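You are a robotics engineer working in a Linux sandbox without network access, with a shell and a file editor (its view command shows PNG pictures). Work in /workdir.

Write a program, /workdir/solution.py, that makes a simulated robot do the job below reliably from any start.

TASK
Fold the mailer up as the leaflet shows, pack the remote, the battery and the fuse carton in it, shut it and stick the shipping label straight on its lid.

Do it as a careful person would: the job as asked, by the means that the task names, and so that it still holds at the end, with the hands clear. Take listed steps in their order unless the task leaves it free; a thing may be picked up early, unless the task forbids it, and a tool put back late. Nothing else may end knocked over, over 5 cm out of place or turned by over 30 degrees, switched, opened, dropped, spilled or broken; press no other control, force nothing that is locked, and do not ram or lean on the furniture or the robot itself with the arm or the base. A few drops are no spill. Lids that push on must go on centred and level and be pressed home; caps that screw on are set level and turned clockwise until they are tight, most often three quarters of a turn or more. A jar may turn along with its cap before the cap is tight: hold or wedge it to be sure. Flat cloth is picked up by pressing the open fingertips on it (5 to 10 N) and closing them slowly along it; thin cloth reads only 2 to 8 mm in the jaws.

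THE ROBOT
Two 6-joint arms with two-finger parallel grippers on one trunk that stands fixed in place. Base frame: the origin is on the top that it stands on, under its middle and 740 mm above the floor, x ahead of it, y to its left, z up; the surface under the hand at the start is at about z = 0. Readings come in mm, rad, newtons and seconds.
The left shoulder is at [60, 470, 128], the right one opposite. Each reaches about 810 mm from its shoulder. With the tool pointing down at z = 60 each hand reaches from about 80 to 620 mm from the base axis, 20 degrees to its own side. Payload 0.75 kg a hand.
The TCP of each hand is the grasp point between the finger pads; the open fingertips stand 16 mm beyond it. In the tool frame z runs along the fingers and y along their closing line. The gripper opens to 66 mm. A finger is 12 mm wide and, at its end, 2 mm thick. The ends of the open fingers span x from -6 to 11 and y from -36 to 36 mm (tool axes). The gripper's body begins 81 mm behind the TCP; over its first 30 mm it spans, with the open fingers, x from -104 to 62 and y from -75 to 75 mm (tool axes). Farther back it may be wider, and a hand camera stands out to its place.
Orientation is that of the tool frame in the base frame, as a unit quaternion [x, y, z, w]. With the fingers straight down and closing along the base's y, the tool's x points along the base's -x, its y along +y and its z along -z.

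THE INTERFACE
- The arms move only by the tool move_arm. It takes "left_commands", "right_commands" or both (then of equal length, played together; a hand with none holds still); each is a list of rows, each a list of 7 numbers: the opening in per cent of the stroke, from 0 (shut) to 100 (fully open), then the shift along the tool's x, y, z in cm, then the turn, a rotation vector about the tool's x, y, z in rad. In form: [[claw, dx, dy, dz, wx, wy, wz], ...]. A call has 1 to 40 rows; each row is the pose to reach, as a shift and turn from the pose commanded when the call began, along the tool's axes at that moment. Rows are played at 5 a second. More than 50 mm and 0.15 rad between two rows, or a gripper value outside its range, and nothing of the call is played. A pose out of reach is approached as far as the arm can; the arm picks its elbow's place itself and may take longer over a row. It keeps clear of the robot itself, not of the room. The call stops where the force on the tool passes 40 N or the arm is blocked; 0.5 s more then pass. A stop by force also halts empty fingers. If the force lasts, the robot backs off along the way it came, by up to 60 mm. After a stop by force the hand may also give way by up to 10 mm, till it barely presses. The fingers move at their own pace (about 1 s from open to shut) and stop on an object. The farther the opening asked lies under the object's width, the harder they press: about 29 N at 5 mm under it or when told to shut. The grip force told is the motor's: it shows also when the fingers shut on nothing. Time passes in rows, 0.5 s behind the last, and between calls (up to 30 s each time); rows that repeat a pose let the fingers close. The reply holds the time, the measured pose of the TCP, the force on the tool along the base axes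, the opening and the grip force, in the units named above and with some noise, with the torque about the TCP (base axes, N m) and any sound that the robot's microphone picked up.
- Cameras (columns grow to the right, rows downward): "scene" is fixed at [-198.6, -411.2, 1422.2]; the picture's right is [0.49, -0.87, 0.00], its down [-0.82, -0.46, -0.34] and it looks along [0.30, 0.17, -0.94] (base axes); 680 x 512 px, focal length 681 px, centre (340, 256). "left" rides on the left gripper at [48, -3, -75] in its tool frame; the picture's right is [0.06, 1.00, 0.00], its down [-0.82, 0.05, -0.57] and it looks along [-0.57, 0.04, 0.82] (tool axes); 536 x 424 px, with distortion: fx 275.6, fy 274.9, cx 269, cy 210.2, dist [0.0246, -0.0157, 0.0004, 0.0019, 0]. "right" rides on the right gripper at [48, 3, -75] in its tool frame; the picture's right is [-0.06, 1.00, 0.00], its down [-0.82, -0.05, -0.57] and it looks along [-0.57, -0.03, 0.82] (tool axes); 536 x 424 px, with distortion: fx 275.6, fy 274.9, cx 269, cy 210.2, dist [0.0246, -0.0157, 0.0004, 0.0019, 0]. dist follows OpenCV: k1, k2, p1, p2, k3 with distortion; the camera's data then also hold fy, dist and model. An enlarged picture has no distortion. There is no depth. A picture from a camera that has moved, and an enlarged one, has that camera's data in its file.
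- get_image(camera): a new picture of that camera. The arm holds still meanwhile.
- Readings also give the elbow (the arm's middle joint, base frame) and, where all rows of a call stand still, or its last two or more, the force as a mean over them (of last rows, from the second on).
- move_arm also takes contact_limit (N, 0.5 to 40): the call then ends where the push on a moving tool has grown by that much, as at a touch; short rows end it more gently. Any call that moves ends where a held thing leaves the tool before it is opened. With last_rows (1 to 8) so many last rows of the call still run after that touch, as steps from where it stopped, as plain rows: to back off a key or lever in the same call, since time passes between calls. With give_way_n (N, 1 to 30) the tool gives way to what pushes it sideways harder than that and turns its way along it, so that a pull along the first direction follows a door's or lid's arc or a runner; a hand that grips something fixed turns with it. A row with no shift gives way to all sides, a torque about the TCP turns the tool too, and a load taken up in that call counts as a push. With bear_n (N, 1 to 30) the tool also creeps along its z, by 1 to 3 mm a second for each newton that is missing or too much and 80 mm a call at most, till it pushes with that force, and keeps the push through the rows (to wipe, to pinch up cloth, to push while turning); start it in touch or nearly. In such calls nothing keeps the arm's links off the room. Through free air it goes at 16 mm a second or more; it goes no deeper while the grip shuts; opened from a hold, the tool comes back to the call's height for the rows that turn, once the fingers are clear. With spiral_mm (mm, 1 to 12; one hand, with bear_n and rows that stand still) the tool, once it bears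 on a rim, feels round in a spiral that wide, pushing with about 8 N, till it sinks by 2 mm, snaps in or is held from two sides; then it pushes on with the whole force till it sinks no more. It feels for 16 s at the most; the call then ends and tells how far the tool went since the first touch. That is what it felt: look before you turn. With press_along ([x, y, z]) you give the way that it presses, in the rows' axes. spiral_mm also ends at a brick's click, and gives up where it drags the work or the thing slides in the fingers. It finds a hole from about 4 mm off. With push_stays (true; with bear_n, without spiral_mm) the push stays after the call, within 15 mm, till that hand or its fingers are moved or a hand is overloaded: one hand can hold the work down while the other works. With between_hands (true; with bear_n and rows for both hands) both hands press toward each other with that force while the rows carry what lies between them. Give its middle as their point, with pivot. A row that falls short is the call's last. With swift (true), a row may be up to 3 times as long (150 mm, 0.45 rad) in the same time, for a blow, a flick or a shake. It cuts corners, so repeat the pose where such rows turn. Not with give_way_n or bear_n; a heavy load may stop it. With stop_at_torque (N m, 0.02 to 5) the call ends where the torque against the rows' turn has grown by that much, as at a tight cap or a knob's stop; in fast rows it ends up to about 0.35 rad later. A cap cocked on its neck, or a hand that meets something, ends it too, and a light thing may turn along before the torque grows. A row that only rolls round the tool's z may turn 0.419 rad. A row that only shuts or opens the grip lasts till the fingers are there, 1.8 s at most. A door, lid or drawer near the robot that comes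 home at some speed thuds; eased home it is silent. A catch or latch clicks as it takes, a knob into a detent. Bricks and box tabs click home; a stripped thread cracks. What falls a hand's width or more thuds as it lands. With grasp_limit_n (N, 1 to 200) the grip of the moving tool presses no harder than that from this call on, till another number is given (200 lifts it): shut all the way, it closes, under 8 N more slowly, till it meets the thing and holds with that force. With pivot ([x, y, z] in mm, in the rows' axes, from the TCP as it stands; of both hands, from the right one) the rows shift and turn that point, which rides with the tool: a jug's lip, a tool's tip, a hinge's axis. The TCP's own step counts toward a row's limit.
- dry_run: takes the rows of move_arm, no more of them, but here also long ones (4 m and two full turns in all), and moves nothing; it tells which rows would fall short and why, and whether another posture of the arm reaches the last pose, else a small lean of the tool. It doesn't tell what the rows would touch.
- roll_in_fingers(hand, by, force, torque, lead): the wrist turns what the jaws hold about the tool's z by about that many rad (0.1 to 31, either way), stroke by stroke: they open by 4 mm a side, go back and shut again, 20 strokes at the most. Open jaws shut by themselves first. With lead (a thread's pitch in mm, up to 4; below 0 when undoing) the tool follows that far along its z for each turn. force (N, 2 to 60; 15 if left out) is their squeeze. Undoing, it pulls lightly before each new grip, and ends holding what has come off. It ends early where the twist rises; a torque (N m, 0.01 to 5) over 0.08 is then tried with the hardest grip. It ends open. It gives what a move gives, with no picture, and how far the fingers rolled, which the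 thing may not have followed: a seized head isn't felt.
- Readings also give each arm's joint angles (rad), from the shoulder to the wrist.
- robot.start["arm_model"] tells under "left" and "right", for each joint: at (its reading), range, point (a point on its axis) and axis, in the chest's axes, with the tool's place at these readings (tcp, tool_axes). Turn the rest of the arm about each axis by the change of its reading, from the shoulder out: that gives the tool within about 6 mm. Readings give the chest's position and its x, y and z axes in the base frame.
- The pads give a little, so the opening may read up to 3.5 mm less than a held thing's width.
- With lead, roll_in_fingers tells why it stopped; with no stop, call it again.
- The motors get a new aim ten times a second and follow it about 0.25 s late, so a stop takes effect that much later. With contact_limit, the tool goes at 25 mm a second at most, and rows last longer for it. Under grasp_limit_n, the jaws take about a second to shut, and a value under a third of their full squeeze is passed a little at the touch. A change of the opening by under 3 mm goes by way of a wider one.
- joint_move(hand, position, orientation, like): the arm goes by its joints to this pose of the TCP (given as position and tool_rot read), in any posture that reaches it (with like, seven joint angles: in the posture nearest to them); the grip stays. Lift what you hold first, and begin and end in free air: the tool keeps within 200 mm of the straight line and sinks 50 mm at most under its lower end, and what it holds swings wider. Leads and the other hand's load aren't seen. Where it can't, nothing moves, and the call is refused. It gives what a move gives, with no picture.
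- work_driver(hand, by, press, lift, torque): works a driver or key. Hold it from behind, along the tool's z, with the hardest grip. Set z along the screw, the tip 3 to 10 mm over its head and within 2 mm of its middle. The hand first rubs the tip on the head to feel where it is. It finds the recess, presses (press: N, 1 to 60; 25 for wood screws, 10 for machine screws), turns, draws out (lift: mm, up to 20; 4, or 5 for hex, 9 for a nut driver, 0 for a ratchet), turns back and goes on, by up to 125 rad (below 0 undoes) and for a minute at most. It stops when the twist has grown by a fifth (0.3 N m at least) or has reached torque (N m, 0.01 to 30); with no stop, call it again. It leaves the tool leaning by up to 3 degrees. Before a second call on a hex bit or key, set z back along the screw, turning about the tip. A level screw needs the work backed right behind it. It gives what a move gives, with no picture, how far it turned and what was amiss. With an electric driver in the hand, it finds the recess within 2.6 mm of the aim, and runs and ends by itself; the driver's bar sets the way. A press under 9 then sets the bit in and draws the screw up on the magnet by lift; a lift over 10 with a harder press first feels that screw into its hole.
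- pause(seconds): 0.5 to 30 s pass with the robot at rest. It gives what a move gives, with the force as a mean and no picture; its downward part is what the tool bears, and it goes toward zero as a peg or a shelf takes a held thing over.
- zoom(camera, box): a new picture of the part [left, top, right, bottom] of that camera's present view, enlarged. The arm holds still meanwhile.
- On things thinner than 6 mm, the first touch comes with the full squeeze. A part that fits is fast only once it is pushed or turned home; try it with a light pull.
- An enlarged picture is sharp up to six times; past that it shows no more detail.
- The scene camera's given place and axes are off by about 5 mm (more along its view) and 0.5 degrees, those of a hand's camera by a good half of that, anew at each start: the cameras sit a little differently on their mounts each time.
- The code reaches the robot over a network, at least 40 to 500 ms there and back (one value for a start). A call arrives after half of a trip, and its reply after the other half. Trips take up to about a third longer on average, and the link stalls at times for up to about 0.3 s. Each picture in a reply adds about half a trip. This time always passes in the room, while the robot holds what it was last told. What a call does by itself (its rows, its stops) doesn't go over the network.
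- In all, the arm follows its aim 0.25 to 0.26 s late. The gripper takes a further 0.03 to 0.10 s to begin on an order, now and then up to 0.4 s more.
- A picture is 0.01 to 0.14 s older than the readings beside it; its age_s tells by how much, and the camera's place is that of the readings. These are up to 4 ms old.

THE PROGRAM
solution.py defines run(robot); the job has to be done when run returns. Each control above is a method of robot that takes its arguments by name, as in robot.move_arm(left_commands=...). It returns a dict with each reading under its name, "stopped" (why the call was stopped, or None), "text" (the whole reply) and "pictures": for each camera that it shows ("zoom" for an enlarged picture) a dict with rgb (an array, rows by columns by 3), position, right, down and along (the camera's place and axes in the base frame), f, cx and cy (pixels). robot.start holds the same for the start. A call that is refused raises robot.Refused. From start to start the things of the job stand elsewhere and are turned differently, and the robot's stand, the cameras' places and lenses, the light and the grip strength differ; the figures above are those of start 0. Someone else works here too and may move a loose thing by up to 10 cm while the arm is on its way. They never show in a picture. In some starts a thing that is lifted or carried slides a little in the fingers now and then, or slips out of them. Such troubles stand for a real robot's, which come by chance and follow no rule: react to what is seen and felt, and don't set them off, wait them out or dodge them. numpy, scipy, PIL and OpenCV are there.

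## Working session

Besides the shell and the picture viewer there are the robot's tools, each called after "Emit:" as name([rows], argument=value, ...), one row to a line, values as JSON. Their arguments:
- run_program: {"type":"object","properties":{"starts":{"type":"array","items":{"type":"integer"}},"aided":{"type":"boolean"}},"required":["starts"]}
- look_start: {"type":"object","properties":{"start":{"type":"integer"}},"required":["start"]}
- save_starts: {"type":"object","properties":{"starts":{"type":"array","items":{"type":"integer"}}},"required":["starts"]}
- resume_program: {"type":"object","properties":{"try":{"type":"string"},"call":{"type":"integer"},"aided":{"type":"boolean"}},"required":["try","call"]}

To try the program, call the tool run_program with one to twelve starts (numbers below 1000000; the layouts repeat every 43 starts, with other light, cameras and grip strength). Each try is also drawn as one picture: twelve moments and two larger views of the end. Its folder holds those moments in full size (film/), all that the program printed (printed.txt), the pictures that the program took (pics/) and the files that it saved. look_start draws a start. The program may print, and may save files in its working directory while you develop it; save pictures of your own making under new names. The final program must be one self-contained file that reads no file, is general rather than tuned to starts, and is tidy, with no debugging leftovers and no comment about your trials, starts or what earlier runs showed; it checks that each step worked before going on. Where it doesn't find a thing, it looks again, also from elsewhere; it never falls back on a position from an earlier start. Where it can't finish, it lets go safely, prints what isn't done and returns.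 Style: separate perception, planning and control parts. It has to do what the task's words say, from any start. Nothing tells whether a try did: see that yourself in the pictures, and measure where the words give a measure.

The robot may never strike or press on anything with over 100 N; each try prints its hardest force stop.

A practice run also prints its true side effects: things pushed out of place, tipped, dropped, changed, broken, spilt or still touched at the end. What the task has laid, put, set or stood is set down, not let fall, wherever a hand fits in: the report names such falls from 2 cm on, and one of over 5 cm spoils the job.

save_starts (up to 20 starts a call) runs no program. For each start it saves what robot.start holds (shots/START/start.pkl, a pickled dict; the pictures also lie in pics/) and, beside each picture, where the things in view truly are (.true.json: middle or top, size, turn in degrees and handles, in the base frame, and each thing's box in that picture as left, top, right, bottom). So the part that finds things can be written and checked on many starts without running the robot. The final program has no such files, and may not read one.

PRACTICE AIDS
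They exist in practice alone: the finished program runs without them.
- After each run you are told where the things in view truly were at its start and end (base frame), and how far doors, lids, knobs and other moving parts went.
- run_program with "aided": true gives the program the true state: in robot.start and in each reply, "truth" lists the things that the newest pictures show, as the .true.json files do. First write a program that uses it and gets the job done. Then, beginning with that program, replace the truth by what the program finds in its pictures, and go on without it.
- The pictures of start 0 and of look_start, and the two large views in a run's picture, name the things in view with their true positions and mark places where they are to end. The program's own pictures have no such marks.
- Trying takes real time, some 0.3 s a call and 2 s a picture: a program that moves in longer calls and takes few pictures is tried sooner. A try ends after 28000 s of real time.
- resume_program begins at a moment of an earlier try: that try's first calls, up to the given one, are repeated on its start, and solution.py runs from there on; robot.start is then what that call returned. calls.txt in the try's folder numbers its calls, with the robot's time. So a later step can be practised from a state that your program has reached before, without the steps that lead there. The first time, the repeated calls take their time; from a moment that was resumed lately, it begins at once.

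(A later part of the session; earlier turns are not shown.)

```bash
cd /workdir; for r in 345 348 352 358 367 385; do echo == $r; sed -n '/ pack$/,/^   rem/p' runs/053_start$r/out.txt | grep -vE "saw |^  #|dry|slide to|label|nudge" | cut -c1-105; done
```

```text
== 345
@318 pack
  TEST DROP remote 0.96
  in box remote (-33,-0,173.4)
  looked rem[-36   1  11] -2 t0 bat[-260 -306    8] 13 t0 fus[-352   43    8] 127 t0 shi[391  31  75] 2 t
  in box remote (-48,6,-176.7)
  TEST DROP battery 0.27
  in box battery (50,-10,158.3)
  looked rem[-52   7  11] 3 t0 bat[ 47 -10  11] 152 t180 fus[-352   43    8] 127 t0 shi[391  31  75] 2 t0
  in box battery (53,1,173.1)
  in box fuse carton (5,4,173.1)
   rem[-55   6  11] 2 t0 bat[55  1 11] 177 t180 fus[ 2  2 11] -0 t0 shi[389  31  75] 2 t0
== 348
@273 pack
  TEST DROP remote 0.92
  in box remote (-31,-6,178.0)
  looked rem[-31  -5  11] 180 t0 bat[-357   48    8] 10 t0 fus[-304 -130    8] -113 t0 shi[365 -82  75] 1
  in box remote (-42,7,-176.9)
  in box battery (54,-0,178.2)
  in box fuse carton (10,1,-171.8)
   rem[-49   7  11] -179 t0 bat[61  0 11] -178 t0 fus[ 9  3 11] -180 t0 shi[366 -81  75] 1 t0
== 352
@247 pack
  in box remote (-45,6,-179.8)
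  in box battery (50,-2,-174.8)
  TEST DROP fuse carton 0.93
   >> 308 ['heard: thud']
  in box fuse carton (2,-2,-179.8)
  looked rem[-50   6  11] -1 t0 bat[53 -0 11] 179 t0 fus[ 4 -3 11] 0 t0 shi[449  -3  75] -12 t0
  in box fuse carton (2,-2,-179.8)
  looked rem[-50   6  11] 0 t0 bat[53 -0 11] 179 t0 fus[ 4 -3 11] 0 t0 shi[449  -3  75] -12 t0
  in box fuse carton (2,-2,-179.8)
  looked rem[-51   5  11] 0 t0 bat[53 -0 11] 179 t0 fus[ 4 -3 11] 0 t0 shi[449  -3  75] -12 t0
  in box fuse carton (7,-2,-179.8)
   rem[-51   6  11] -1 t0 bat[53 -0 11] 179 t0 fus[ 4 -3 11] 0 t0 shi[449  -3  75] -12 t0
== 358
@280 pack
  in box remote (-47,7,173.2)
  in box battery (53,-1,178.2)
  TEST DROP fuse carton 0.96
   >> 341 ['heard: thud']
  in box fuse carton (8,-3,178.2)
  looked rem[-51   7  11] 180 t0 bat[53  0 11] 1 t0 fus[ 5  0 11] 180 t0 shi[427 -24  75] -6 t0
  in box fuse carton (8,-3,178.2)
  looked rem[-51   7  11] 180 t0 bat[52  0 11] 1 t0 fus[ 6 -0 11] 180 t0 shi[427 -24  75] -6 t0
  in box fuse carton (9,-4,178.2)
  looked rem[-51   7  11] 180 t0 bat[52  0 11] -0 t0 fus[ 6 -0 11] 180 t0 shi[427 -24  75] -6 t0
  in box fuse carton (9,0,-176.8)
   rem[-51   7  11] 180 t0 bat[51  0 11] 1 t0 fus[ 6 -0 11] 180 t0 shi[427 -24  75] -6 t0
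== 367
@239 pack
  TEST DROP remote 0.33
  in box remote (-46,-30,-180.0)
  looked rem[-44 -18  44] 180 t45 bat[-180 -191    8] -120 t0 fus[-348  225    8] -146 t0 shi[381 -73  75
  in box remote (-40,-0,-167.9)
  in box battery (52,3,177.1)
  TEST DROP fuse carton 0.94
   >> 316 ['heard: thud']
  in box fuse carton (8,-2,177.1)
  looked rem[-49  -2  11] -167 t0 bat[50  4 11] -1 t0 fus[ 8 -1 11] 1 t0 shi[386 -66  75] -21 t0
  in box fuse carton (8,-2,177.1)
  looked rem[-49  -2  11] -167 t0 bat[50  4 11] -1 t0 fus[ 8 -1 11] 1 t0 shi[386 -66  75] -21 t0
  in box fuse carton (8,-2,-177.9)
  looked rem[-49  -2  11] -168 t0 bat[51  4 11] -1 t0 fus[ 8 -1 11] 1 t0 shi[386 -66  75] -21 t0
  in box fuse carton (7,-2,-177.9)
   rem[-50  -2  11] -169 t0 bat[48  2 11] -1 t0 fus[ 7 -1 11] 0 t0 shi[386 -66  75] -21 t0
== 385
@300 pack
  TEST DROP remote 0.26
  in box remote (-21,-32,-179.2)
  looked rem[-23 -21  45] 0 t46 bat[-428   -0    8] 78 t0 fus[-324  181    8] -150 t0 shi[392 -81  75] -1
  in box remote (-41,-3,-179.0)
  in box battery (55,7,-178.9)
  TEST DROP fuse carton 0.93
   >> 377 ['heard: thud']
  in box fuse carton (7,2,-179.0)
  looked rem[-46  -3  11] 11 t0 bat[55  5 11] -180 t0 fus[ 7  2 11] 1 t0 shi[393 -82  75] -14 t0
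  in box fuse carton (11,1,-179.0)
  looked rem[-46  -3  11] 11 t0 bat[55  5 11] -180 t0 fus[ 9  3 11] 3 t0 shi[393 -82  75] -14 t0
  in box fuse carton (11,1,-174.0)
  looked rem[-46  -3  11] 11 t0 bat[55  5 11] -180 t0 fus[ 9  3 11] 3 t0 shi[393 -82  75] -14 t0
  in box fuse carton (11,5,-179.0)
   rem[-46  -3  11] 11 t0 bat[55  5 11] -179 t0 fus[ 9  3 11] 3 t0 shi[393 -82  75] -14 t0
```

```bash
cd /workdir && for r in 347 354 362 381; do echo == $r; sed -n '/ pack$/,/^   rem/p' runs/053_start$r/out.txt | grep -E "TEST|looked|^   rem" | cut -c1-85; done; for r in 345 348 354 352 367; do echo == $r; awk '/looked/{c++} c==1' runs/053_start$r/moves.txt | grep -E '^#|>>' | head -8 | cut -d'|' -f1| cut -c1-100; done
```

```text
== 347
  TEST DROP battery 0.93
  looked rem[-51   8  11] -180 t0 bat[36 -4 11] -2 t0 fus[-248 -116    8] 117 t0 shi[
  TEST DROP fuse carton 0.25
  looked rem[-51   8  11] -180 t0 bat[53  1 11] 1 t0 fus[ 4  4 11] 0 t180 shi[448 -56
  looked rem[-50   8  11] -180 t0 bat[53  1 11] 1 t0 fus[ 4  4 11] 0 t180 shi[448 -56
  looked rem[-50   8  11] -180 t0 bat[53  1 11] 1 t0 fus[ 4  4 11] 0 t180 shi[448 -56
   rem[-50   8  11] -180 t0 bat[53  1 11] 1 t0 fus[ 4  4 11] 0 t180 shi[448 -56  75] 
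== 354
  TEST DROP remote 0.96
  looked rem[-29  -2  11] -175 t0 bat[-267 -168    8] -109 t0 fus[-365   24    8] 169
   rem[-50   7  11] -178 t0 bat[61  2 11] -177 t0 fus[ 8  1 11] 0 t0 shi[435 -20  75]
== 362
  TEST DROP battery 0.91
  looked rem[-50   7  11] -179 t0 bat[34 -7 11] 179 t0 fus[-351  259    8] 89 t0 shi[
   rem[-50   7  11] -179 t0 bat[60 -0 11] -179 t0 fus[ 8 -0 11] -1 t0 shi[322 -11  75
== 381
  TEST DROP remote 0.98
  looked rem[-36   0  11] 0 t0 bat[420 242   8] -44 t0 fus[428  65   8] -115 t0 shi[-
  TEST DROP battery 0.29
  looked rem[-51   8  11] -1 t0 bat[27 11 11] -168 t180 fus[428  65   8] -115 t0 shi[
  looked rem[-51   8  11] -1 t0 bat[26  6 11] -164 t180 fus[428  65   8] -115 t0 shi[
   rem[-51   8  11] -1 t0 bat[60 -1 11] 178 t180 fus[ 7  3 11] 0 t0 shi[-272 -208   7
== 345
#349 828s slide l[-35 1 39] e[-2.2 1.2 -1. ] F[2 0 3] w62 
#350 830s slide l[-33 0 10] e[-0.6 0.6 0.1] F[1 1 3] w62 
#351 831s slide l[-34 1 9] e[-1.3 1.1 -0.7] F[1 0 8] w49 
#352 833s slide l[-33 0 30] e[-0.6 -0.1 -5.5] F[0 0 -5] w49 
#353 834s lower:2284 l[-34 2 43] e[-0.1 -0.3 0.4] F[-9 -4 -1] w49 
#354 836s lower:2287 l[-51 7 16] e[-2.1 -2.2 -0.5] F[-7 -3 -1] w49 
#355 837s lower:2288 l[-46 9 17] e[0.2 -0.5 0.7] F[-9 -2 1] w54 
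#356 841s lower:2290 l[-199 -71 124] e[1.3 -1.2 -0.9] F[7 1 2] w54 
== 348
#305 764s slide l[-32 2 40] e[-1.5 1.9 0.9] F[2 1 2] w62 
#306 766s slide l[-31 0 9] e[-0.8 0.3 -0.1] F[2 1 3] w62 
#307 767s slide l[-32 1 9] e[-1.4 1. -0.9] F[-1 0 4] w48 
#308 769s slide l[-31 0 32] e[-0.5 -0.2 -3.6] F[-1 -1 -4] w48 
#309 770s lower:2284 l[-33 6 42] e[1.2 -1.9 -0.7] F[-8 -4 -2] w48 
#310 772s lower:2287 l[-49 13 15] e[0.4 -1.8 -1.6] F[-8 -4 -1] w48 
#311 774s lower:2288 l[-45 14 16] e[1.5 -0.7 -1. ] F[-9 -3 0] w54 
#312 778s lower:2290 l[-201 -70 127] e[-1.1 0.1 1.8] F[5 1 1] w54 
== 354
#282 662s slide l[-29 0 39] e[-0.6 0.5 -0.7] F[2 1 3] w62 
#283 663s slide l[-29 0 8] e[-0.7 0.2 -0.9] F[1 -1 2] w62 
#284 665s slide l[-29 1 8] e[-1. 0.5 -1.8] F[-1 -1 7] w48 
#285 666s slide l[-30 1 29] e[-1.4 0.7 -6.3] F[-1 0 -4] w48 
#286 668s lower:2284 l[-33 3 42] e[0.7 -0.6 -0.2] F[-9 -4 -1] w48 
#287 670s lower:2287 l[-49 11 16] e[0.2 0.1 -0.1] F[-8 -3 -1] w48 
#288 671s lower:2288 l[-46 13 17] e[0.2 1.8 0.5] F[-7 -3 0] w54 
#289 674s lower:2290 l[-200 -70 125] e[0.5 0.1 -0. ] F[6 1 2] w54 
== 352
#317 764s slide l[2 0 41] e[-0.4 0. 1.8] F[3 1 4] w56 
#318 766s slide l[7 0 19] e[4.2 -0.1 10.4] F[2 -1 13] w56 
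#319 768s perform:1954 l[2 -1 96] e[-0.4 -1.4 -2.5] F[-2 0 -5] w56 
#320 769s perform:1954 l[1 1 113] e[1.3 0.9 -2.7] F[0 -1 -4] w66 r[231 15 251] e[1.3 -0.2 1.1] F[-1 
#321 772s lower:2290 l[-198 -71 126] e[1.5 -1. 0.8] F[5 2 2] w48 
#322 777s go_home:2053 l[-230 17 249] e[-0.5 1.9 -0.8] F[-3 -5 -4] w66 r[231 15 251] e[1.1 0.1 1.4] 
#325 784s look_into_box:2262 l[-201 -69 137] e[-0.5 0.8 -0.3] F[5 3 2] w66 
#326 787s look_into_box:2263 l[2 1 115] e[2.2 0.9 -0.6] F[-7 -3 -2] w66 
== 367
#271 628s slide l[-45 -19 41] e[0.3 -0.2 0.6] F[1 1 2] w62 
#272 629s slide l[-45 -19 11] e[0.1 -0.5 0.2] F[1 1 2] w62 
#273 632s slide l[-45 -18 9] e[0. 0. -1.7] F[1 1 2] w44 
#274 633s slide l[-46 -20 32] e[-1. -1.5 -4.7] F[0 0 -5] w44 
#275 634s lower:2284 l[-34 14 42] e[-0.6 -0.2 -0.4] F[-9 -4 -1] w44 
#276 636s lower:2287 l[-51 21 17] e[-1.5 -0.2 0.8] F[-7 -3 -1] w44 
#277 638s lower:2288 l[-48 22 18] e[-1.5 1. 1.3] F[-7 -3 0] w54 
#278 641s lower:2290 l[-200 -69 126] e[-0.2 1.1 0.7] F[6 1 2] w54 
```

```bash
cd /workdir && cut -c1-150 runs/053_start383/out.txt | grep -v "saw "; echo; sed -n '/ stick$/,$p' runs/053_start354/moves.txt | cut -d'|' -f1 | cut -c1-150; grep -h ">>" runs/053*/out.txt | grep -v "heard: [ct]" | cut -c1-90 | head -20
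```

```text
calib 9 / 10 (392,62,98.5) gauge (4,-0,0.3)
survey rem err(-3,-4,2.7) bat err(-2,-1,0.7) fus err(-5,-1,2.7) lab err(1,1,2.7)
@19 set_up
  slide to [285.  75. -83.]
  park remote (33,261,-32.6)
  park battery (249,425,84.3)
  #58 130s (375,29,47.5) d(-1,2,0.1) 
  #66 160s (433,110,132.1) d(2,3,0.1) wR2
  #74 193s (393,35,34.7) d(-4,0,0.4) wR-1 wL-3
  #82 222s (322,34,-29.9) d(0,-2,0.3) 
  #90 251s (284,55,-59.5) d(-2,-11,3.9) T-2 beR2
  #98 277s (284,73,-84.0) d(1,-2,-1.0) T4 wR3 wL3
calib 8 / 8 (284,73,-84.0) gauge (-2,0,0.3)
@110 raise_front
  by right slack 4
  #124 336s (285,74,-84.6) d(-1,2,-0.6) F85 T3 feR-3 wR3 feL-3 wL3 doubt0.04
  #127 336s (285,74,-84.6) d(0,-1,-0.0) F85 feR-3 feL-3 wL3 doubt0.04
  #130 336s (285,74,-84.5) d(0,-1,-0.0) F85 feR-3 feL-3 doubt0.04
@131 raise_front
  by right slack 5
  #145 434s (285,75,-84.6) d(0,-1,-0.1) F88 T3 feR-11 feL-11 doubt0.04
  #148 434s (285,74,-84.6) d(0,-1,-0.0) F88 T3 feR-11 feL-11 doubt0.04
  #151 434s (285,74,-84.6) d(0,-1,-0.1) F88 feR-11 feL-11 wL3 doubt0.04
@152 raise_front
  by right slack 5
  #166 532s (285,75,-84.6) d(-0,-1,-0.1) F88 T3 feR-11 feL-11 doubt0.04
  #169 532s (285,75,-84.6) d(-0,-1,-0.1) F88 T3 feR-11 feL-11 doubt0.04
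  #172 532s (285,75,-84.6) d(-0,-1,-0.1) F88 feR-11 feL-11 wL3 doubt0.04
@173 raise_front
  by right slack 6
  GET CLEAR None
END 578s real 1174s F87 feR-11 feL-11 | rem[-208 -236    8] -128 t0 bat[-354   -5    8] 169 t0 fus[-477  -15    8] 172 t0 shi[ 288 -198   75] 15 t0

@362 stick
  label fit None
  label fit None
#363 838s close_view:2133 r[459 -23 220] e[-0.3 -0.7 0.4] F[-1 6 3] w66 
#364 840s close_view:2134 r[460 -23 184] e[0.7 -0.8 -1.5] F[1 0 2] w66 
  label fit (2,-0,0.8)
  #365 saw label err(-1,-2,0.5)
  label (14, ('right', (60, 0, 0), 0))
#367 844s peel:2390 r[440 -43 153] e[-1.2 -1.1 -1.5] F[-1 0 4] w60 LAB[436 -17 75] y14 t0 [75, 76] 
#368 846s peel:2391 r[440 -42 103] e[-0.4 -0.2 -1.5] F[0 0 3] w60 LAB[436 -17 75] y14 t0 [75, 76] 
#369 847s peel:2392 r[441 -42 73] e[0.1 -0.5 -1. ] F[0 0 3] w60 LAB[436 -17 75] y14 t0 [75, 76] 
#370 850s peel:2399 r[440 -37 82] e[-0.2 0.8 2.8] F[-1 5 0] w0 LAB[429 11 75] y15 t0 [75, 76] 
#371 853s peel:2403 r[431 -2 156] e[0.1 1.5 0.6] F[1 -4 -3] w0 LAB[429 11 75] y15 t0 [75, 76] 
#372 854s peel:2404 r[432 -4 211] e[0.8 0.2 5.2] F[0 1 -4] w0 LAB[429 11 75] y15 t0 [75, 76] 
#373 858s label_slip:2410 r[20 0 178] e[0.5 -0.1 7.6] F[-6 4 2] w0 LAB[429 11 75] y15 t0 [75, 76] 
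#374 859s label_slip:2411 l[-229 15 250] e[1.5 -0.5 0.2] F[-1 0 -1] w66 LAB[429 11 75] y15 t0 [75, 76] 
  label fit None
  label fit None
  label fit None
  label fit None
  label fit None
  label fit None
  label fit None
  label fit None
  label fit None
  label fit None
  label fit None
#376 862s close_view:2133 r[464 -22 222] e[1.1 0.1 2.1] F[-1 5 1] w0 
#377 864s close_view:2134 r[464 -22 237] e[1.6 0.5 2.2] F[1 -2 -4] w0 
#379 865s label_on_feeder:2420 r[464 -23 222] e[1.7 -0.7 2.2] F[0 4 3] w0 LAB[429 11 75] y15 t0 [75, 76] 
  label fit None
#380 869s stick:2448 r[15 4 211] e[-0.4 0.7 3.8] F[8 -3 -4] w0 LAB[429 11 75] y15 t0 [75, 76] 
#381 874s lay_label:1679 r[14 4 179] e[-0.9 -0.2 1.1] F[-2 0 2] w0 l[-58 28 104] e[1. -0.5 1.6] F[-4 -4 0] w0 LAB[429 11 75] y15 t0 [75, 76] 
#382 875s lay_label:1680 r[15 3 130] e[0.3 1.5 3.6] F[-1 1 2] w0 LAB[429 11 75] y15 t0 [75, 76] 
#383 878s lay_label:1681 r[15 -11 80] e[0. 0.1 2. ] F[-1 1 2] w0 LAB[429 11 75] y15 t0 [75, 76] 
#384 879s lay_label:1682 l[1 28 99] e[0. -0.7 2.7] F[-6 -4 0] w0 LAB[429 11 75] y15 t0 [75, 76] 
#385 880s lay_label:1683 l[2 28 83] e[0.7 -1.1 1.2] F[1 1 2] w0 LAB[429 11 75] y15 t0 [75, 76] 
#386 882s lay_label:1683 l[1 28 73] e[0.1 -0.6 3.1] F[0 -1 12] w0 LAB[429 11 75] y15 t0 [75, 76] 
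#387 885s lay_label:1684 r[14 -52 115] e[-0.6 0.2 -1.2] F[0 0 -3] w24 LAB[429 11 75] y15 t0 [75, 76] 
#388 887s lay_label:1686 r[14 -61 209] e[-0.8 1. -0.3] F[1 1 -3] w24 LAB[429 11 75] y15 t0 [75, 76] 
#389 890s lay_label:1687 l[-199 -1 149] e[0.5 -0.9 -1. ] F[3 6 -1] w0 LAB[429 11 75] y15 t0 [75, 76] 
#390 895s go_home:2053 l[-229 14 251] e[0.5 -0.8 0.6] F[0 1 -4] w66 r[231 15 251] e[1.2 -0.3 0.9] F[-4 4 3] w66 
  #392 895s (331,44,-84.1) d(0,0,-0.1) T76
  label fit None
  label fit None
#393 901s label_slip:2410 r[20 0 176] e[0.3 -0.4 6.3] F[-6 5 3] w0 LAB[429 12 75] y15 t0 [75, 76] 
#394 902s label_slip:2411 l[-229 15 250] e[0.6 -0.4 -0.1] F[-3 -4 -3] w66 LAB[429 12 75] y15 t0 [75, 76] 
  label fit None
  label fit None
  label fit None
  label fit None
  label fit None
  label fit None
  label fit None
  label fit None
  label fit None
  label fit None
  label fit None
#396 906s go_home:2053 l[-229 16 250] e[1. 0.7 -0. ] F[-1 -2 -3] w66 r[230 15 250] e[0.4 0.5 0.5] F[-4 6 2] w66 
@396 press_label
  by left slack 31
#397 911s press_label:1697 l[16 39 133] e[1.2 -0.3 1.6] F[-7 -4 -2] w0 r[67 9 102] e[-0.9 0.2 1.9] F[4 -6 0] w0 LAB[429 12 75] y15 t0 [75, 76] 
#398 912s press_label:1698 r[68 7 84] e[-0.3 -1.5 1.5] F[-1 3 3] w0 LAB[429 12 75] y15 t0 [75, 76] 
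#399 914s press_label:1698 r[68 8 73] e[-0.5 -0.8 3.1] F[-1 2 14] w0 LAB[429 12 75] y15 t0 [75, 76] 
#400 915s press_label:1699 l[15 38 84] e[0.3 -0.7 0.6] F[1 0 3] w0 LAB[429 12 75] y15 t0 [75, 76] 
#403 935s press_label:1700 l[30 -25 76] e[0.1 -0.3 -2.2] F[0 0 -4] w0 LAB[429 12 75] y15 t0 [75, 76] 
#404 942s press_label:1703 l[-229 15 249] e[0.7 0.4 -0.8] F[-3 -3 -2] w66 r[230 16 252] e[0.1 1.4 1.7] F[0 0 -3] w66 LAB[429 12 75] y15 t0 [75, 76] 
  #406 942s (331,44,-84.2) d(-0,0,-0.0)  doubt0.03
@406 inspect
  label fit None
  label fit None
  GET CLEAR None
#407 945s let_go:1981 l[-229 16 249] e[0.3 0.5 0.2] F[-1 -2 2] w66 r[230 16 254] e[-0.5 0.1 2.5] F[0 0 -1] w66 
END 945s real 1999s F88 B84 L98 T81 oR90 rR84 iR95 beR90 feR90 wR89 oL90 rL89 iL90 beL90 feL90 wL96 
   >> 68 ['stopped in row 32 (left hand): the force on the tool passed its limit at 40 N (
   >> 133 ['stopped in row 15 (left hand): the force on the tool passed its limit at 40 N 
   >> 163 ['stopped in row 3 (left hand): the held thing left the tool; the commanded pose
   >> 52 ['stopped in row 4 (left hand): the force on the tool passed its limit at 40 N (t
   >> 65 ['stopped in row 8 (left hand): the force on the tool passed its limit at 40 N (t
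   >> 69 ['stopped in row 4 (right hand): the force on the tool passed its limit at 40 N (
   >> 86 ['stopped in row 3 (left hand): the force on the tool passed its limit at 40 N (t
   >> 271 ['left hand out of reach, approached as far as the arm can: row 10 (row 10: join
   >> 282 ['stopped in row 14 (left hand): the force on the tool passed its limit at 47 N 
   >> 52 ['stopped in row 9 (left hand): the force on the tool passed its limit at 41 N (t
```

```bash
cd /workdir && sed -n '/^LABEL_SPOT/,$p' src/36_handling.py; grep -n "FEEDER\|^LABEL" src/10_geometry.py; for d in runs/049* runs/05[23]*; do echo -n "${d: -3} $(grep -E '^  label \(' $d/out.txt | tail -1 | cut -c9-) "; grep -E "peel:" $d/moves.txt | sed -n '3,4p' | grep -oE "e\[[^]]*\]|LAB\[[^]]*\]|w[0-9]+" | tr '\n' ' '; echo; done
```

```text
LABEL_SPOT = 15, 187, 0
LABEL_GRIPS = {(bend, s * skew, camera) for (bend, skew), s, camera in
               product(((60, 0), (55, 25), (54, 35), (52, 45), (51, 55), (50, 65), (35, 65)), (1, -1), (0, 180))}


def label_pinch(skew):
    """Where on the label the fingers pinch, turned so that the hand comes from -y."""
    return on_table(12 * np.sin(skew * DEG), FEEDER_LIP - 5 - 6 * abs(np.sin(skew * DEG)), skew * DEG)


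def peel_label(bend, skew, camera):
    """Ways in the label's frame: to its free end, under it to bend it up and pinch it, and off the feeder."""
    lip = Frame((0, FEEDER_LIP, 0))
    pinch = lip @ Frame(R=rot_x(-bend * DEG)) @ lip.inverse() @ label_pinch(skew) @ way((0, 0, 0), (0, -90), camera).frame

    def lower_tip(y, z, opening, x=0):
        return Way(pinch.shifted(vec(x, y, z) + rot_x(-bend * DEG) @ UP * opening / 2), opening)

    before, aside = (-16, 34 * np.sign(skew)) if abs(skew) > 50 else (-30, 0)
    return ([lower_tip(before, z, 60, aside) for z in (60, -20)],
            [lower_tip(-10, -18, 60), lower_tip(-8, -11, 50), lower_tip(-4.5, -4, 40)]
            + [lower_tip(0, 0, opening) for opening in (30, 22, 14, 7, 0, 0)],
            [lower_tip(10, 21, 0), lower_tip(35, 76, 0)])


def show_label(hand, skew, camera):
    """The way that shows the held label to the other hand, and the frame in which the label should then be."""
    in_hand = (label_pinch(skew) @ way((0, 0, 0), (0, -90), camera).frame).inverse()
    ways = [way((20, 0, 170), (18, 0), bearing).on_side_of(hand) for bearing in (70, -70)]
    shown = min(ways, key=lambda w: (w.frame @ in_hand).R[0, 2] * SIDE[hand])
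    return shown, shown.frame @ in_hand


OFF_LID = way((200, 0, 150), (25, 5), -90)


def label_place(angles):
    """The label's frame on the shut lid, in the mailer's frame."""
    return Frame(panel_frame('lid', angles)(LABEL_SPOT))


def lay_label(plan, target, held_at, camera):
    """Lets the label's far end touch the lid and lays it back. The helper pins it, while the finger peels off its glue."""
    free, sideways = LABEL[1] / 2 - held_at.p[1], (target @ held_at).R[0, 1]

    def lower_tip(z, ahead, slope, opening=0):
        # The label bends only across its length, however it is held.
        R = rot_x(-slope) @ held_at.R @ hand_axes((0, -90), camera)
        z = max(z, 6 - min(np.concatenate(both_fingers(FINGER[:8], 0)) @ R[2]))
        point = held_at.p * (1, 1, 0) + (0, z * np.tan(first / 2) + ahead - 6, z) + rot_x(-slope) @ UP * opening / 2
        return Way(target @ Frame(point, R), opening).on_side_of(plan.hand)

    first, laid, last = (vec(48, 48, 56) + vec(14, 32, 36) * sideways ** 2) * DEG
    touching = free * np.sin(first)
    pin = way(target((0, 20, -1)) * (-SIDE[plan.hand], 1, 1) + (14, 0, 0), (40, 16), -90)
    way_in = [OFF_LID, pin.placed(Frame((60, 0, 32))), pin.but(26)]
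    plan.go([lower_tip(free + 45, -25, first)], way_in[:2])
    plan.go([lower_tip(touching + 10, -5, first)], learn=0.4)
    plan.go([lower_tip(touching, 0, first), lower_tip(0.6 * touching, 1.5, first), lower_tip(0, 4, laid)], speed=40)
    plan.go(helper=way_in[2:])
    plan.hold(pin, 14)
    plan.go([lower_tip(0, 4, slope, opening) for slope, opening in ((laid, 8), (laid, 16), (last, 24))]
            + [lower_tip(9, -38, last, 24), lower_tip(38, -60, last, 24)], speed=40)
    plan.go([lower_tip(70, -80, last, 24), lower_tip(130, -110, first, 24)])
    plan.go(helper=[pin, *way_in[::-1]], speed=FAST)


def press_label(plan, angles):
    """Dabs the label down all over, while the helper holds the lid beside it."""
    def dab(u, v, up=0, force=0):
        return way(target((u, v, up)) * (SIDE[plan.hand], 1, 1), (20, 0), 90, push=-UP * force)

    target = label_place(angles)
    pin = way((68, target.p[1], target.p[2] - 1), (40, 16), -90)
    plan.go([OFF_SIDE.but(20), dab(0, 30, 60)], [OFF_LID, pin.but(30)])
    plan.hold(pin, 14)
    plan.go([dab(0, 30, 12)], learn=0.3)
    plan.go([dab(u, v, *how) for v, u in product(np.linspace(34, -34, 8), (-15, 15))
             for how in ((7, 0), (0, 0), (-1, 7), (-1, 7), (7, 0))], speed=150)
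    plan.done.add('label pressed')
    plan.leave([dab(15, -34, 50), OFF_SIDE.but(20)], [pin, pin.but(30), OFF_LID])


def clear_of_box(ways):
    return (np.abs(np.concatenate([w.frame(GRIPPER_WIRE) for w in ways])) - (99, 66, 75)).max(1).min()


def hands_apart(plan):
    """About the least gap between the hands at the ends of a plan's moves."""
    now, gaps = {hand: HOME.on_side_of(hand) for hand in HANDS}, []
    for ways, _ in plan.moves:
        now.update({hand: some[-1] for hand, some in ways.items()})
        gaps.append(np.linalg.norm(now['left'].points()[:, None] - now['right'].points(), axis=-1).min())
    return min(gaps)


def label_plan(mailer, hand, grip, turns, slip=Frame()):
    plan, (_, skew, camera) = Plan(hand), grip
    lay_label(plan, label_place(mailer.angles) @ on_table(0, 0, turns * np.pi), slip @ label_pinch(skew), camera)
    return plan


def laying_slack(room, plan, poses):
    return min(room.slack(plan.ways(), poses).max(), hands_apart(plan) - 15, clear_of_box(plan.ways()[plan.hand]), AMPLE)


def label_options(room, label, mailer, movable=False):
    """Ways to take the label and stick it on, as (merit, hand, grip, half turns on the lid), the best first."""
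    options, around, poses = [], with_mailer(room, mailer), STATIONS[::37] if movable else pose_of(mailer.frame)[None]
    for hand, grip in product(HANDS, LABEL_GRIPS):
        near, pinch, off = ([w.placed(label) for w in ways] for ways in peel_label(*grip))
        slack = min(around.without('feeder').slack({hand: near + pinch[-1:] + off})[0],
                    around.gaps(np.concatenate([w.frame(GRIPPER_WIRE) for w in near + pinch])).min() - 8)
        for turns in (0, 1) if slack > -30 else ():
            least = min(slack, laying_slack(room, label_plan(mailer, hand, grip, turns), poses))
            options.append((least - abs(grip[1]) / 8 - 2 * turns, hand, grip, turns))
    return sorted(options, reverse=True)


def last_steps(room, mailer, items, label):
    """As coming_steps, for all that follows the folding: shutting, labelling and packing."""
    shut = mailer.changed(on_table(*BEST_STATION), {'back': 90, 'lid': 90, 'tuck': 90})
    options = label_options(room, label, shut, movable=True)
    choices = [[label_plan(shut, *option[1:]).ways() for option in options if option[0] > options[0][0] - 2.5]]
    for name, item in items.items():
        hand, _, lean, _ = best_item_grip(room, name, item)
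        choices.append([{hand: packing_ways(name, hand, lean, packing_place(name, {}))[0]}])
    steps = list(coming_steps(mailer.changed(done=['packed', 'label laid'])))
    return steps[:1] + [(some, mailer.points()) for some in choices if some] + steps[1:]


150:LABEL, FEEDER = vec(58, 80, 0), vec(120, 118, 75)
151:FEEDER_LIP = -16.5  # along the label's y; beyond it the label hangs free
160:    return label(rectangle(FEEDER) + (0, FEEDER_LIP + FEEDER[1] / 2, 0))
249 (14, ('right', (60, 0, 0), 0)) e[0.1 -0.4 0.4] w60 e[0.6 1.1 0.7] w0 
265 (4, ('left', (50, -65, 0), 0)) e[-0.9 -2.5 0.7] w60 e[0.8 3.4 -2.5] w0 
285 (4, ('right', (50, -65, 0), 1)) e[0.4 0.5 -0.6] w60 e[-0.2 -1.1 -0.3] w0 
286 (14, ('right', (60, 0, 0), 0)) e[1.1 -0.8 -0.8] w60 e[3.5 1.7 2.7] w0 
288 (14, ('right', (60, 0, 0), 0)) e[-1.2 -1.1 -1.1] w60 e[0.6 0.7 2.1] w0 
289 (11, ('right', (55, 25, 0), 0)) e[0.9 -0.1 -0.5] w60 e[-0.6 1.6 3.8] w0 
290 (9, ('right', (75, 0, 0), 0)) e[0.1 -0.3 0.9] w60 e[1.4 0.3 1.3] w0 
293 (14, ('right', (60, 0, 0), 0)) e[-0.5 0.1 -0.3] w60 e[1.8 1.5 4.6] w0 
294 (14, ('right', (60, 0, 0), 0)) e[-0.1 0.2 -0.9] w60 e[4.3 4.3 5.1] w2 
296 (8, ('right', (55, -25, 0), 1)) e[0.8 -1.3 -0.4] w60 e[0.6 1.9 3.3] w0 
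299 (3, ('right', (55, -25, 0), 0)) e[0.2 0.2 -1.2] w60 e[1.2 4.1 1.5] w0 
300 (6, ('right', (52, -45, 0), 1)) e[1. -0.8 -0.4] w60 e[-0. 2.4 1.3] w0 
301 (2, ('right', (50, -65, 0), 1)) e[-0.3 0.2 -0.1] w60 LAB[496 -40 75] e[1.1 1.9 0.3] w0 LAB[497 -36 85] 
303  
306 (3, ('left', (50, -65, 0), 0)) e[-0.8 -0.5 0.2] w60 LAB[-285 -275 75] e[2.6 -0.2 1.7] w0 LAB[-280 -276 85] 
308 (-4, ('right', (54, 35, 0), 0)) e[0.6 0.5 0.4] w60 LAB[321 -144 75] e[-0.8 -0.6 0.6] w0 LAB[321 -145 87] 
313 (8, ('right', (54, -35, 0), 1)) e[0.5 -1.3 -0.2] w60 LAB[357 -107 75] e[-0.2 3.7 1.8] w0 LAB[357 -102 86] 
317 (5, ('right', (51, -55, 0), 1)) e[1.6 -0.3 0.3] w60 LAB[434 -65 75] e[-1.6 3.8 2.6] w0 LAB[433 -61 86] 
318 (6, ('right', (50, 65, 180), 0)) e[-0.6 -0.7 -0.5] w60 LAB[473 -105 75] e[-1.1 2.6 2. ] w0 LAB[471 -100 85] 
320 (5, ('right', (54, 35, 180), 0)) e[0.1 -0. -0.2] w60 LAB[373 97 75] e[-0.6 1.3 2.4] w0 LAB[369 102 86] 
323 (6, ('right', (52, -45, 0), 1)) e[-0.3 -0.2 0.2] w60 LAB[393 -19 75] e[-0.2 1.4 0.7] w0 LAB[396 -16 86] 
327 (8, ('right', (54, -35, 0), 1)) 
333 (8, ('right', (54, -35, 0), 1)) e[0.2 -0.8 0.8] w60 LAB[422 10 75] e[1.1 1.8 0.7] w0 LAB[423 16 86] 
334 (-1, ('right', (50, -65, 0), 1)) e[0.2 -0.3 -0.1] w60 LAB[527 -28 75] e[2. 0.1 0.1] w0 LAB[528 -25 86] 
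345 (14, ('right', (60, 0, 0), 0)) e[-0.5 0.7 -0.4] w60 LAB[389 32 75] e[0.9 0. 1.9] w0 LAB[390 37 87] 
347 (6, ('right', (52, -45, 0), 1)) e[0.3 -0.8 0.3] w60 LAB[447 -54 75] e[-0.8 1.9 1.4] w0 LAB[449 -49 86] 
348 (14, ('right', (60, 0, 0), 0)) e[1. 0.6 0.4] w60 LAB[364 -81 75] e[1.3 2. 4.3] w0 LAB[365 -71 87] 
352 (8, ('right', (54, -35, 0), 1)) e[0.8 0.1 1.4] w60 LAB[448 -3 75] e[-0. 1.8 1.2] w0 LAB[447 -8 96] 
354 (14, ('right', (60, 0, 0), 0)) e[0.1 -0.5 -1. ] w60 LAB[436 -17 75] e[-0.2 0.8 2.8] w0 LAB[429 11 75] 
358 (14, ('right', (60, 0, 0), 0)) e[0.4 0.5 0.1] w60 LAB[427 -19 75] e[0.6 4.1 9.7] w0 LAB[427 -24 101] 
362 (14, ('right', (60, 0, 0), 0)) e[1.2 -0.6 -1.7] w60 LAB[322 -10 75] e[1.3 1.1 0.9] w0 LAB[326 -6 87] 
367 (8, ('right', (54, -35, 0), 1)) e[0.1 -0.5 0.4] w60 LAB[389 -66 75] e[0.6 2.1 1.9] w0 LAB[390 -61 86] 
373 (14, ('right', (60, 0, 0), 0)) e[-0.5 -0. 0.2] w60 LAB[319 -105 75] e[1.9 2.8 1.3] w0 LAB[324 -99 87] 
381 (-13, ('left', (60, 0, 180), 0)) e[-0.6 -0.4 -0.9] w60 LAB[-272 -206 75] e[0.5 -0.7 1.7] w0 LAB[-270 -210 87] 
383  
385 (8, ('right', (54, -35, 0), 1)) 
```

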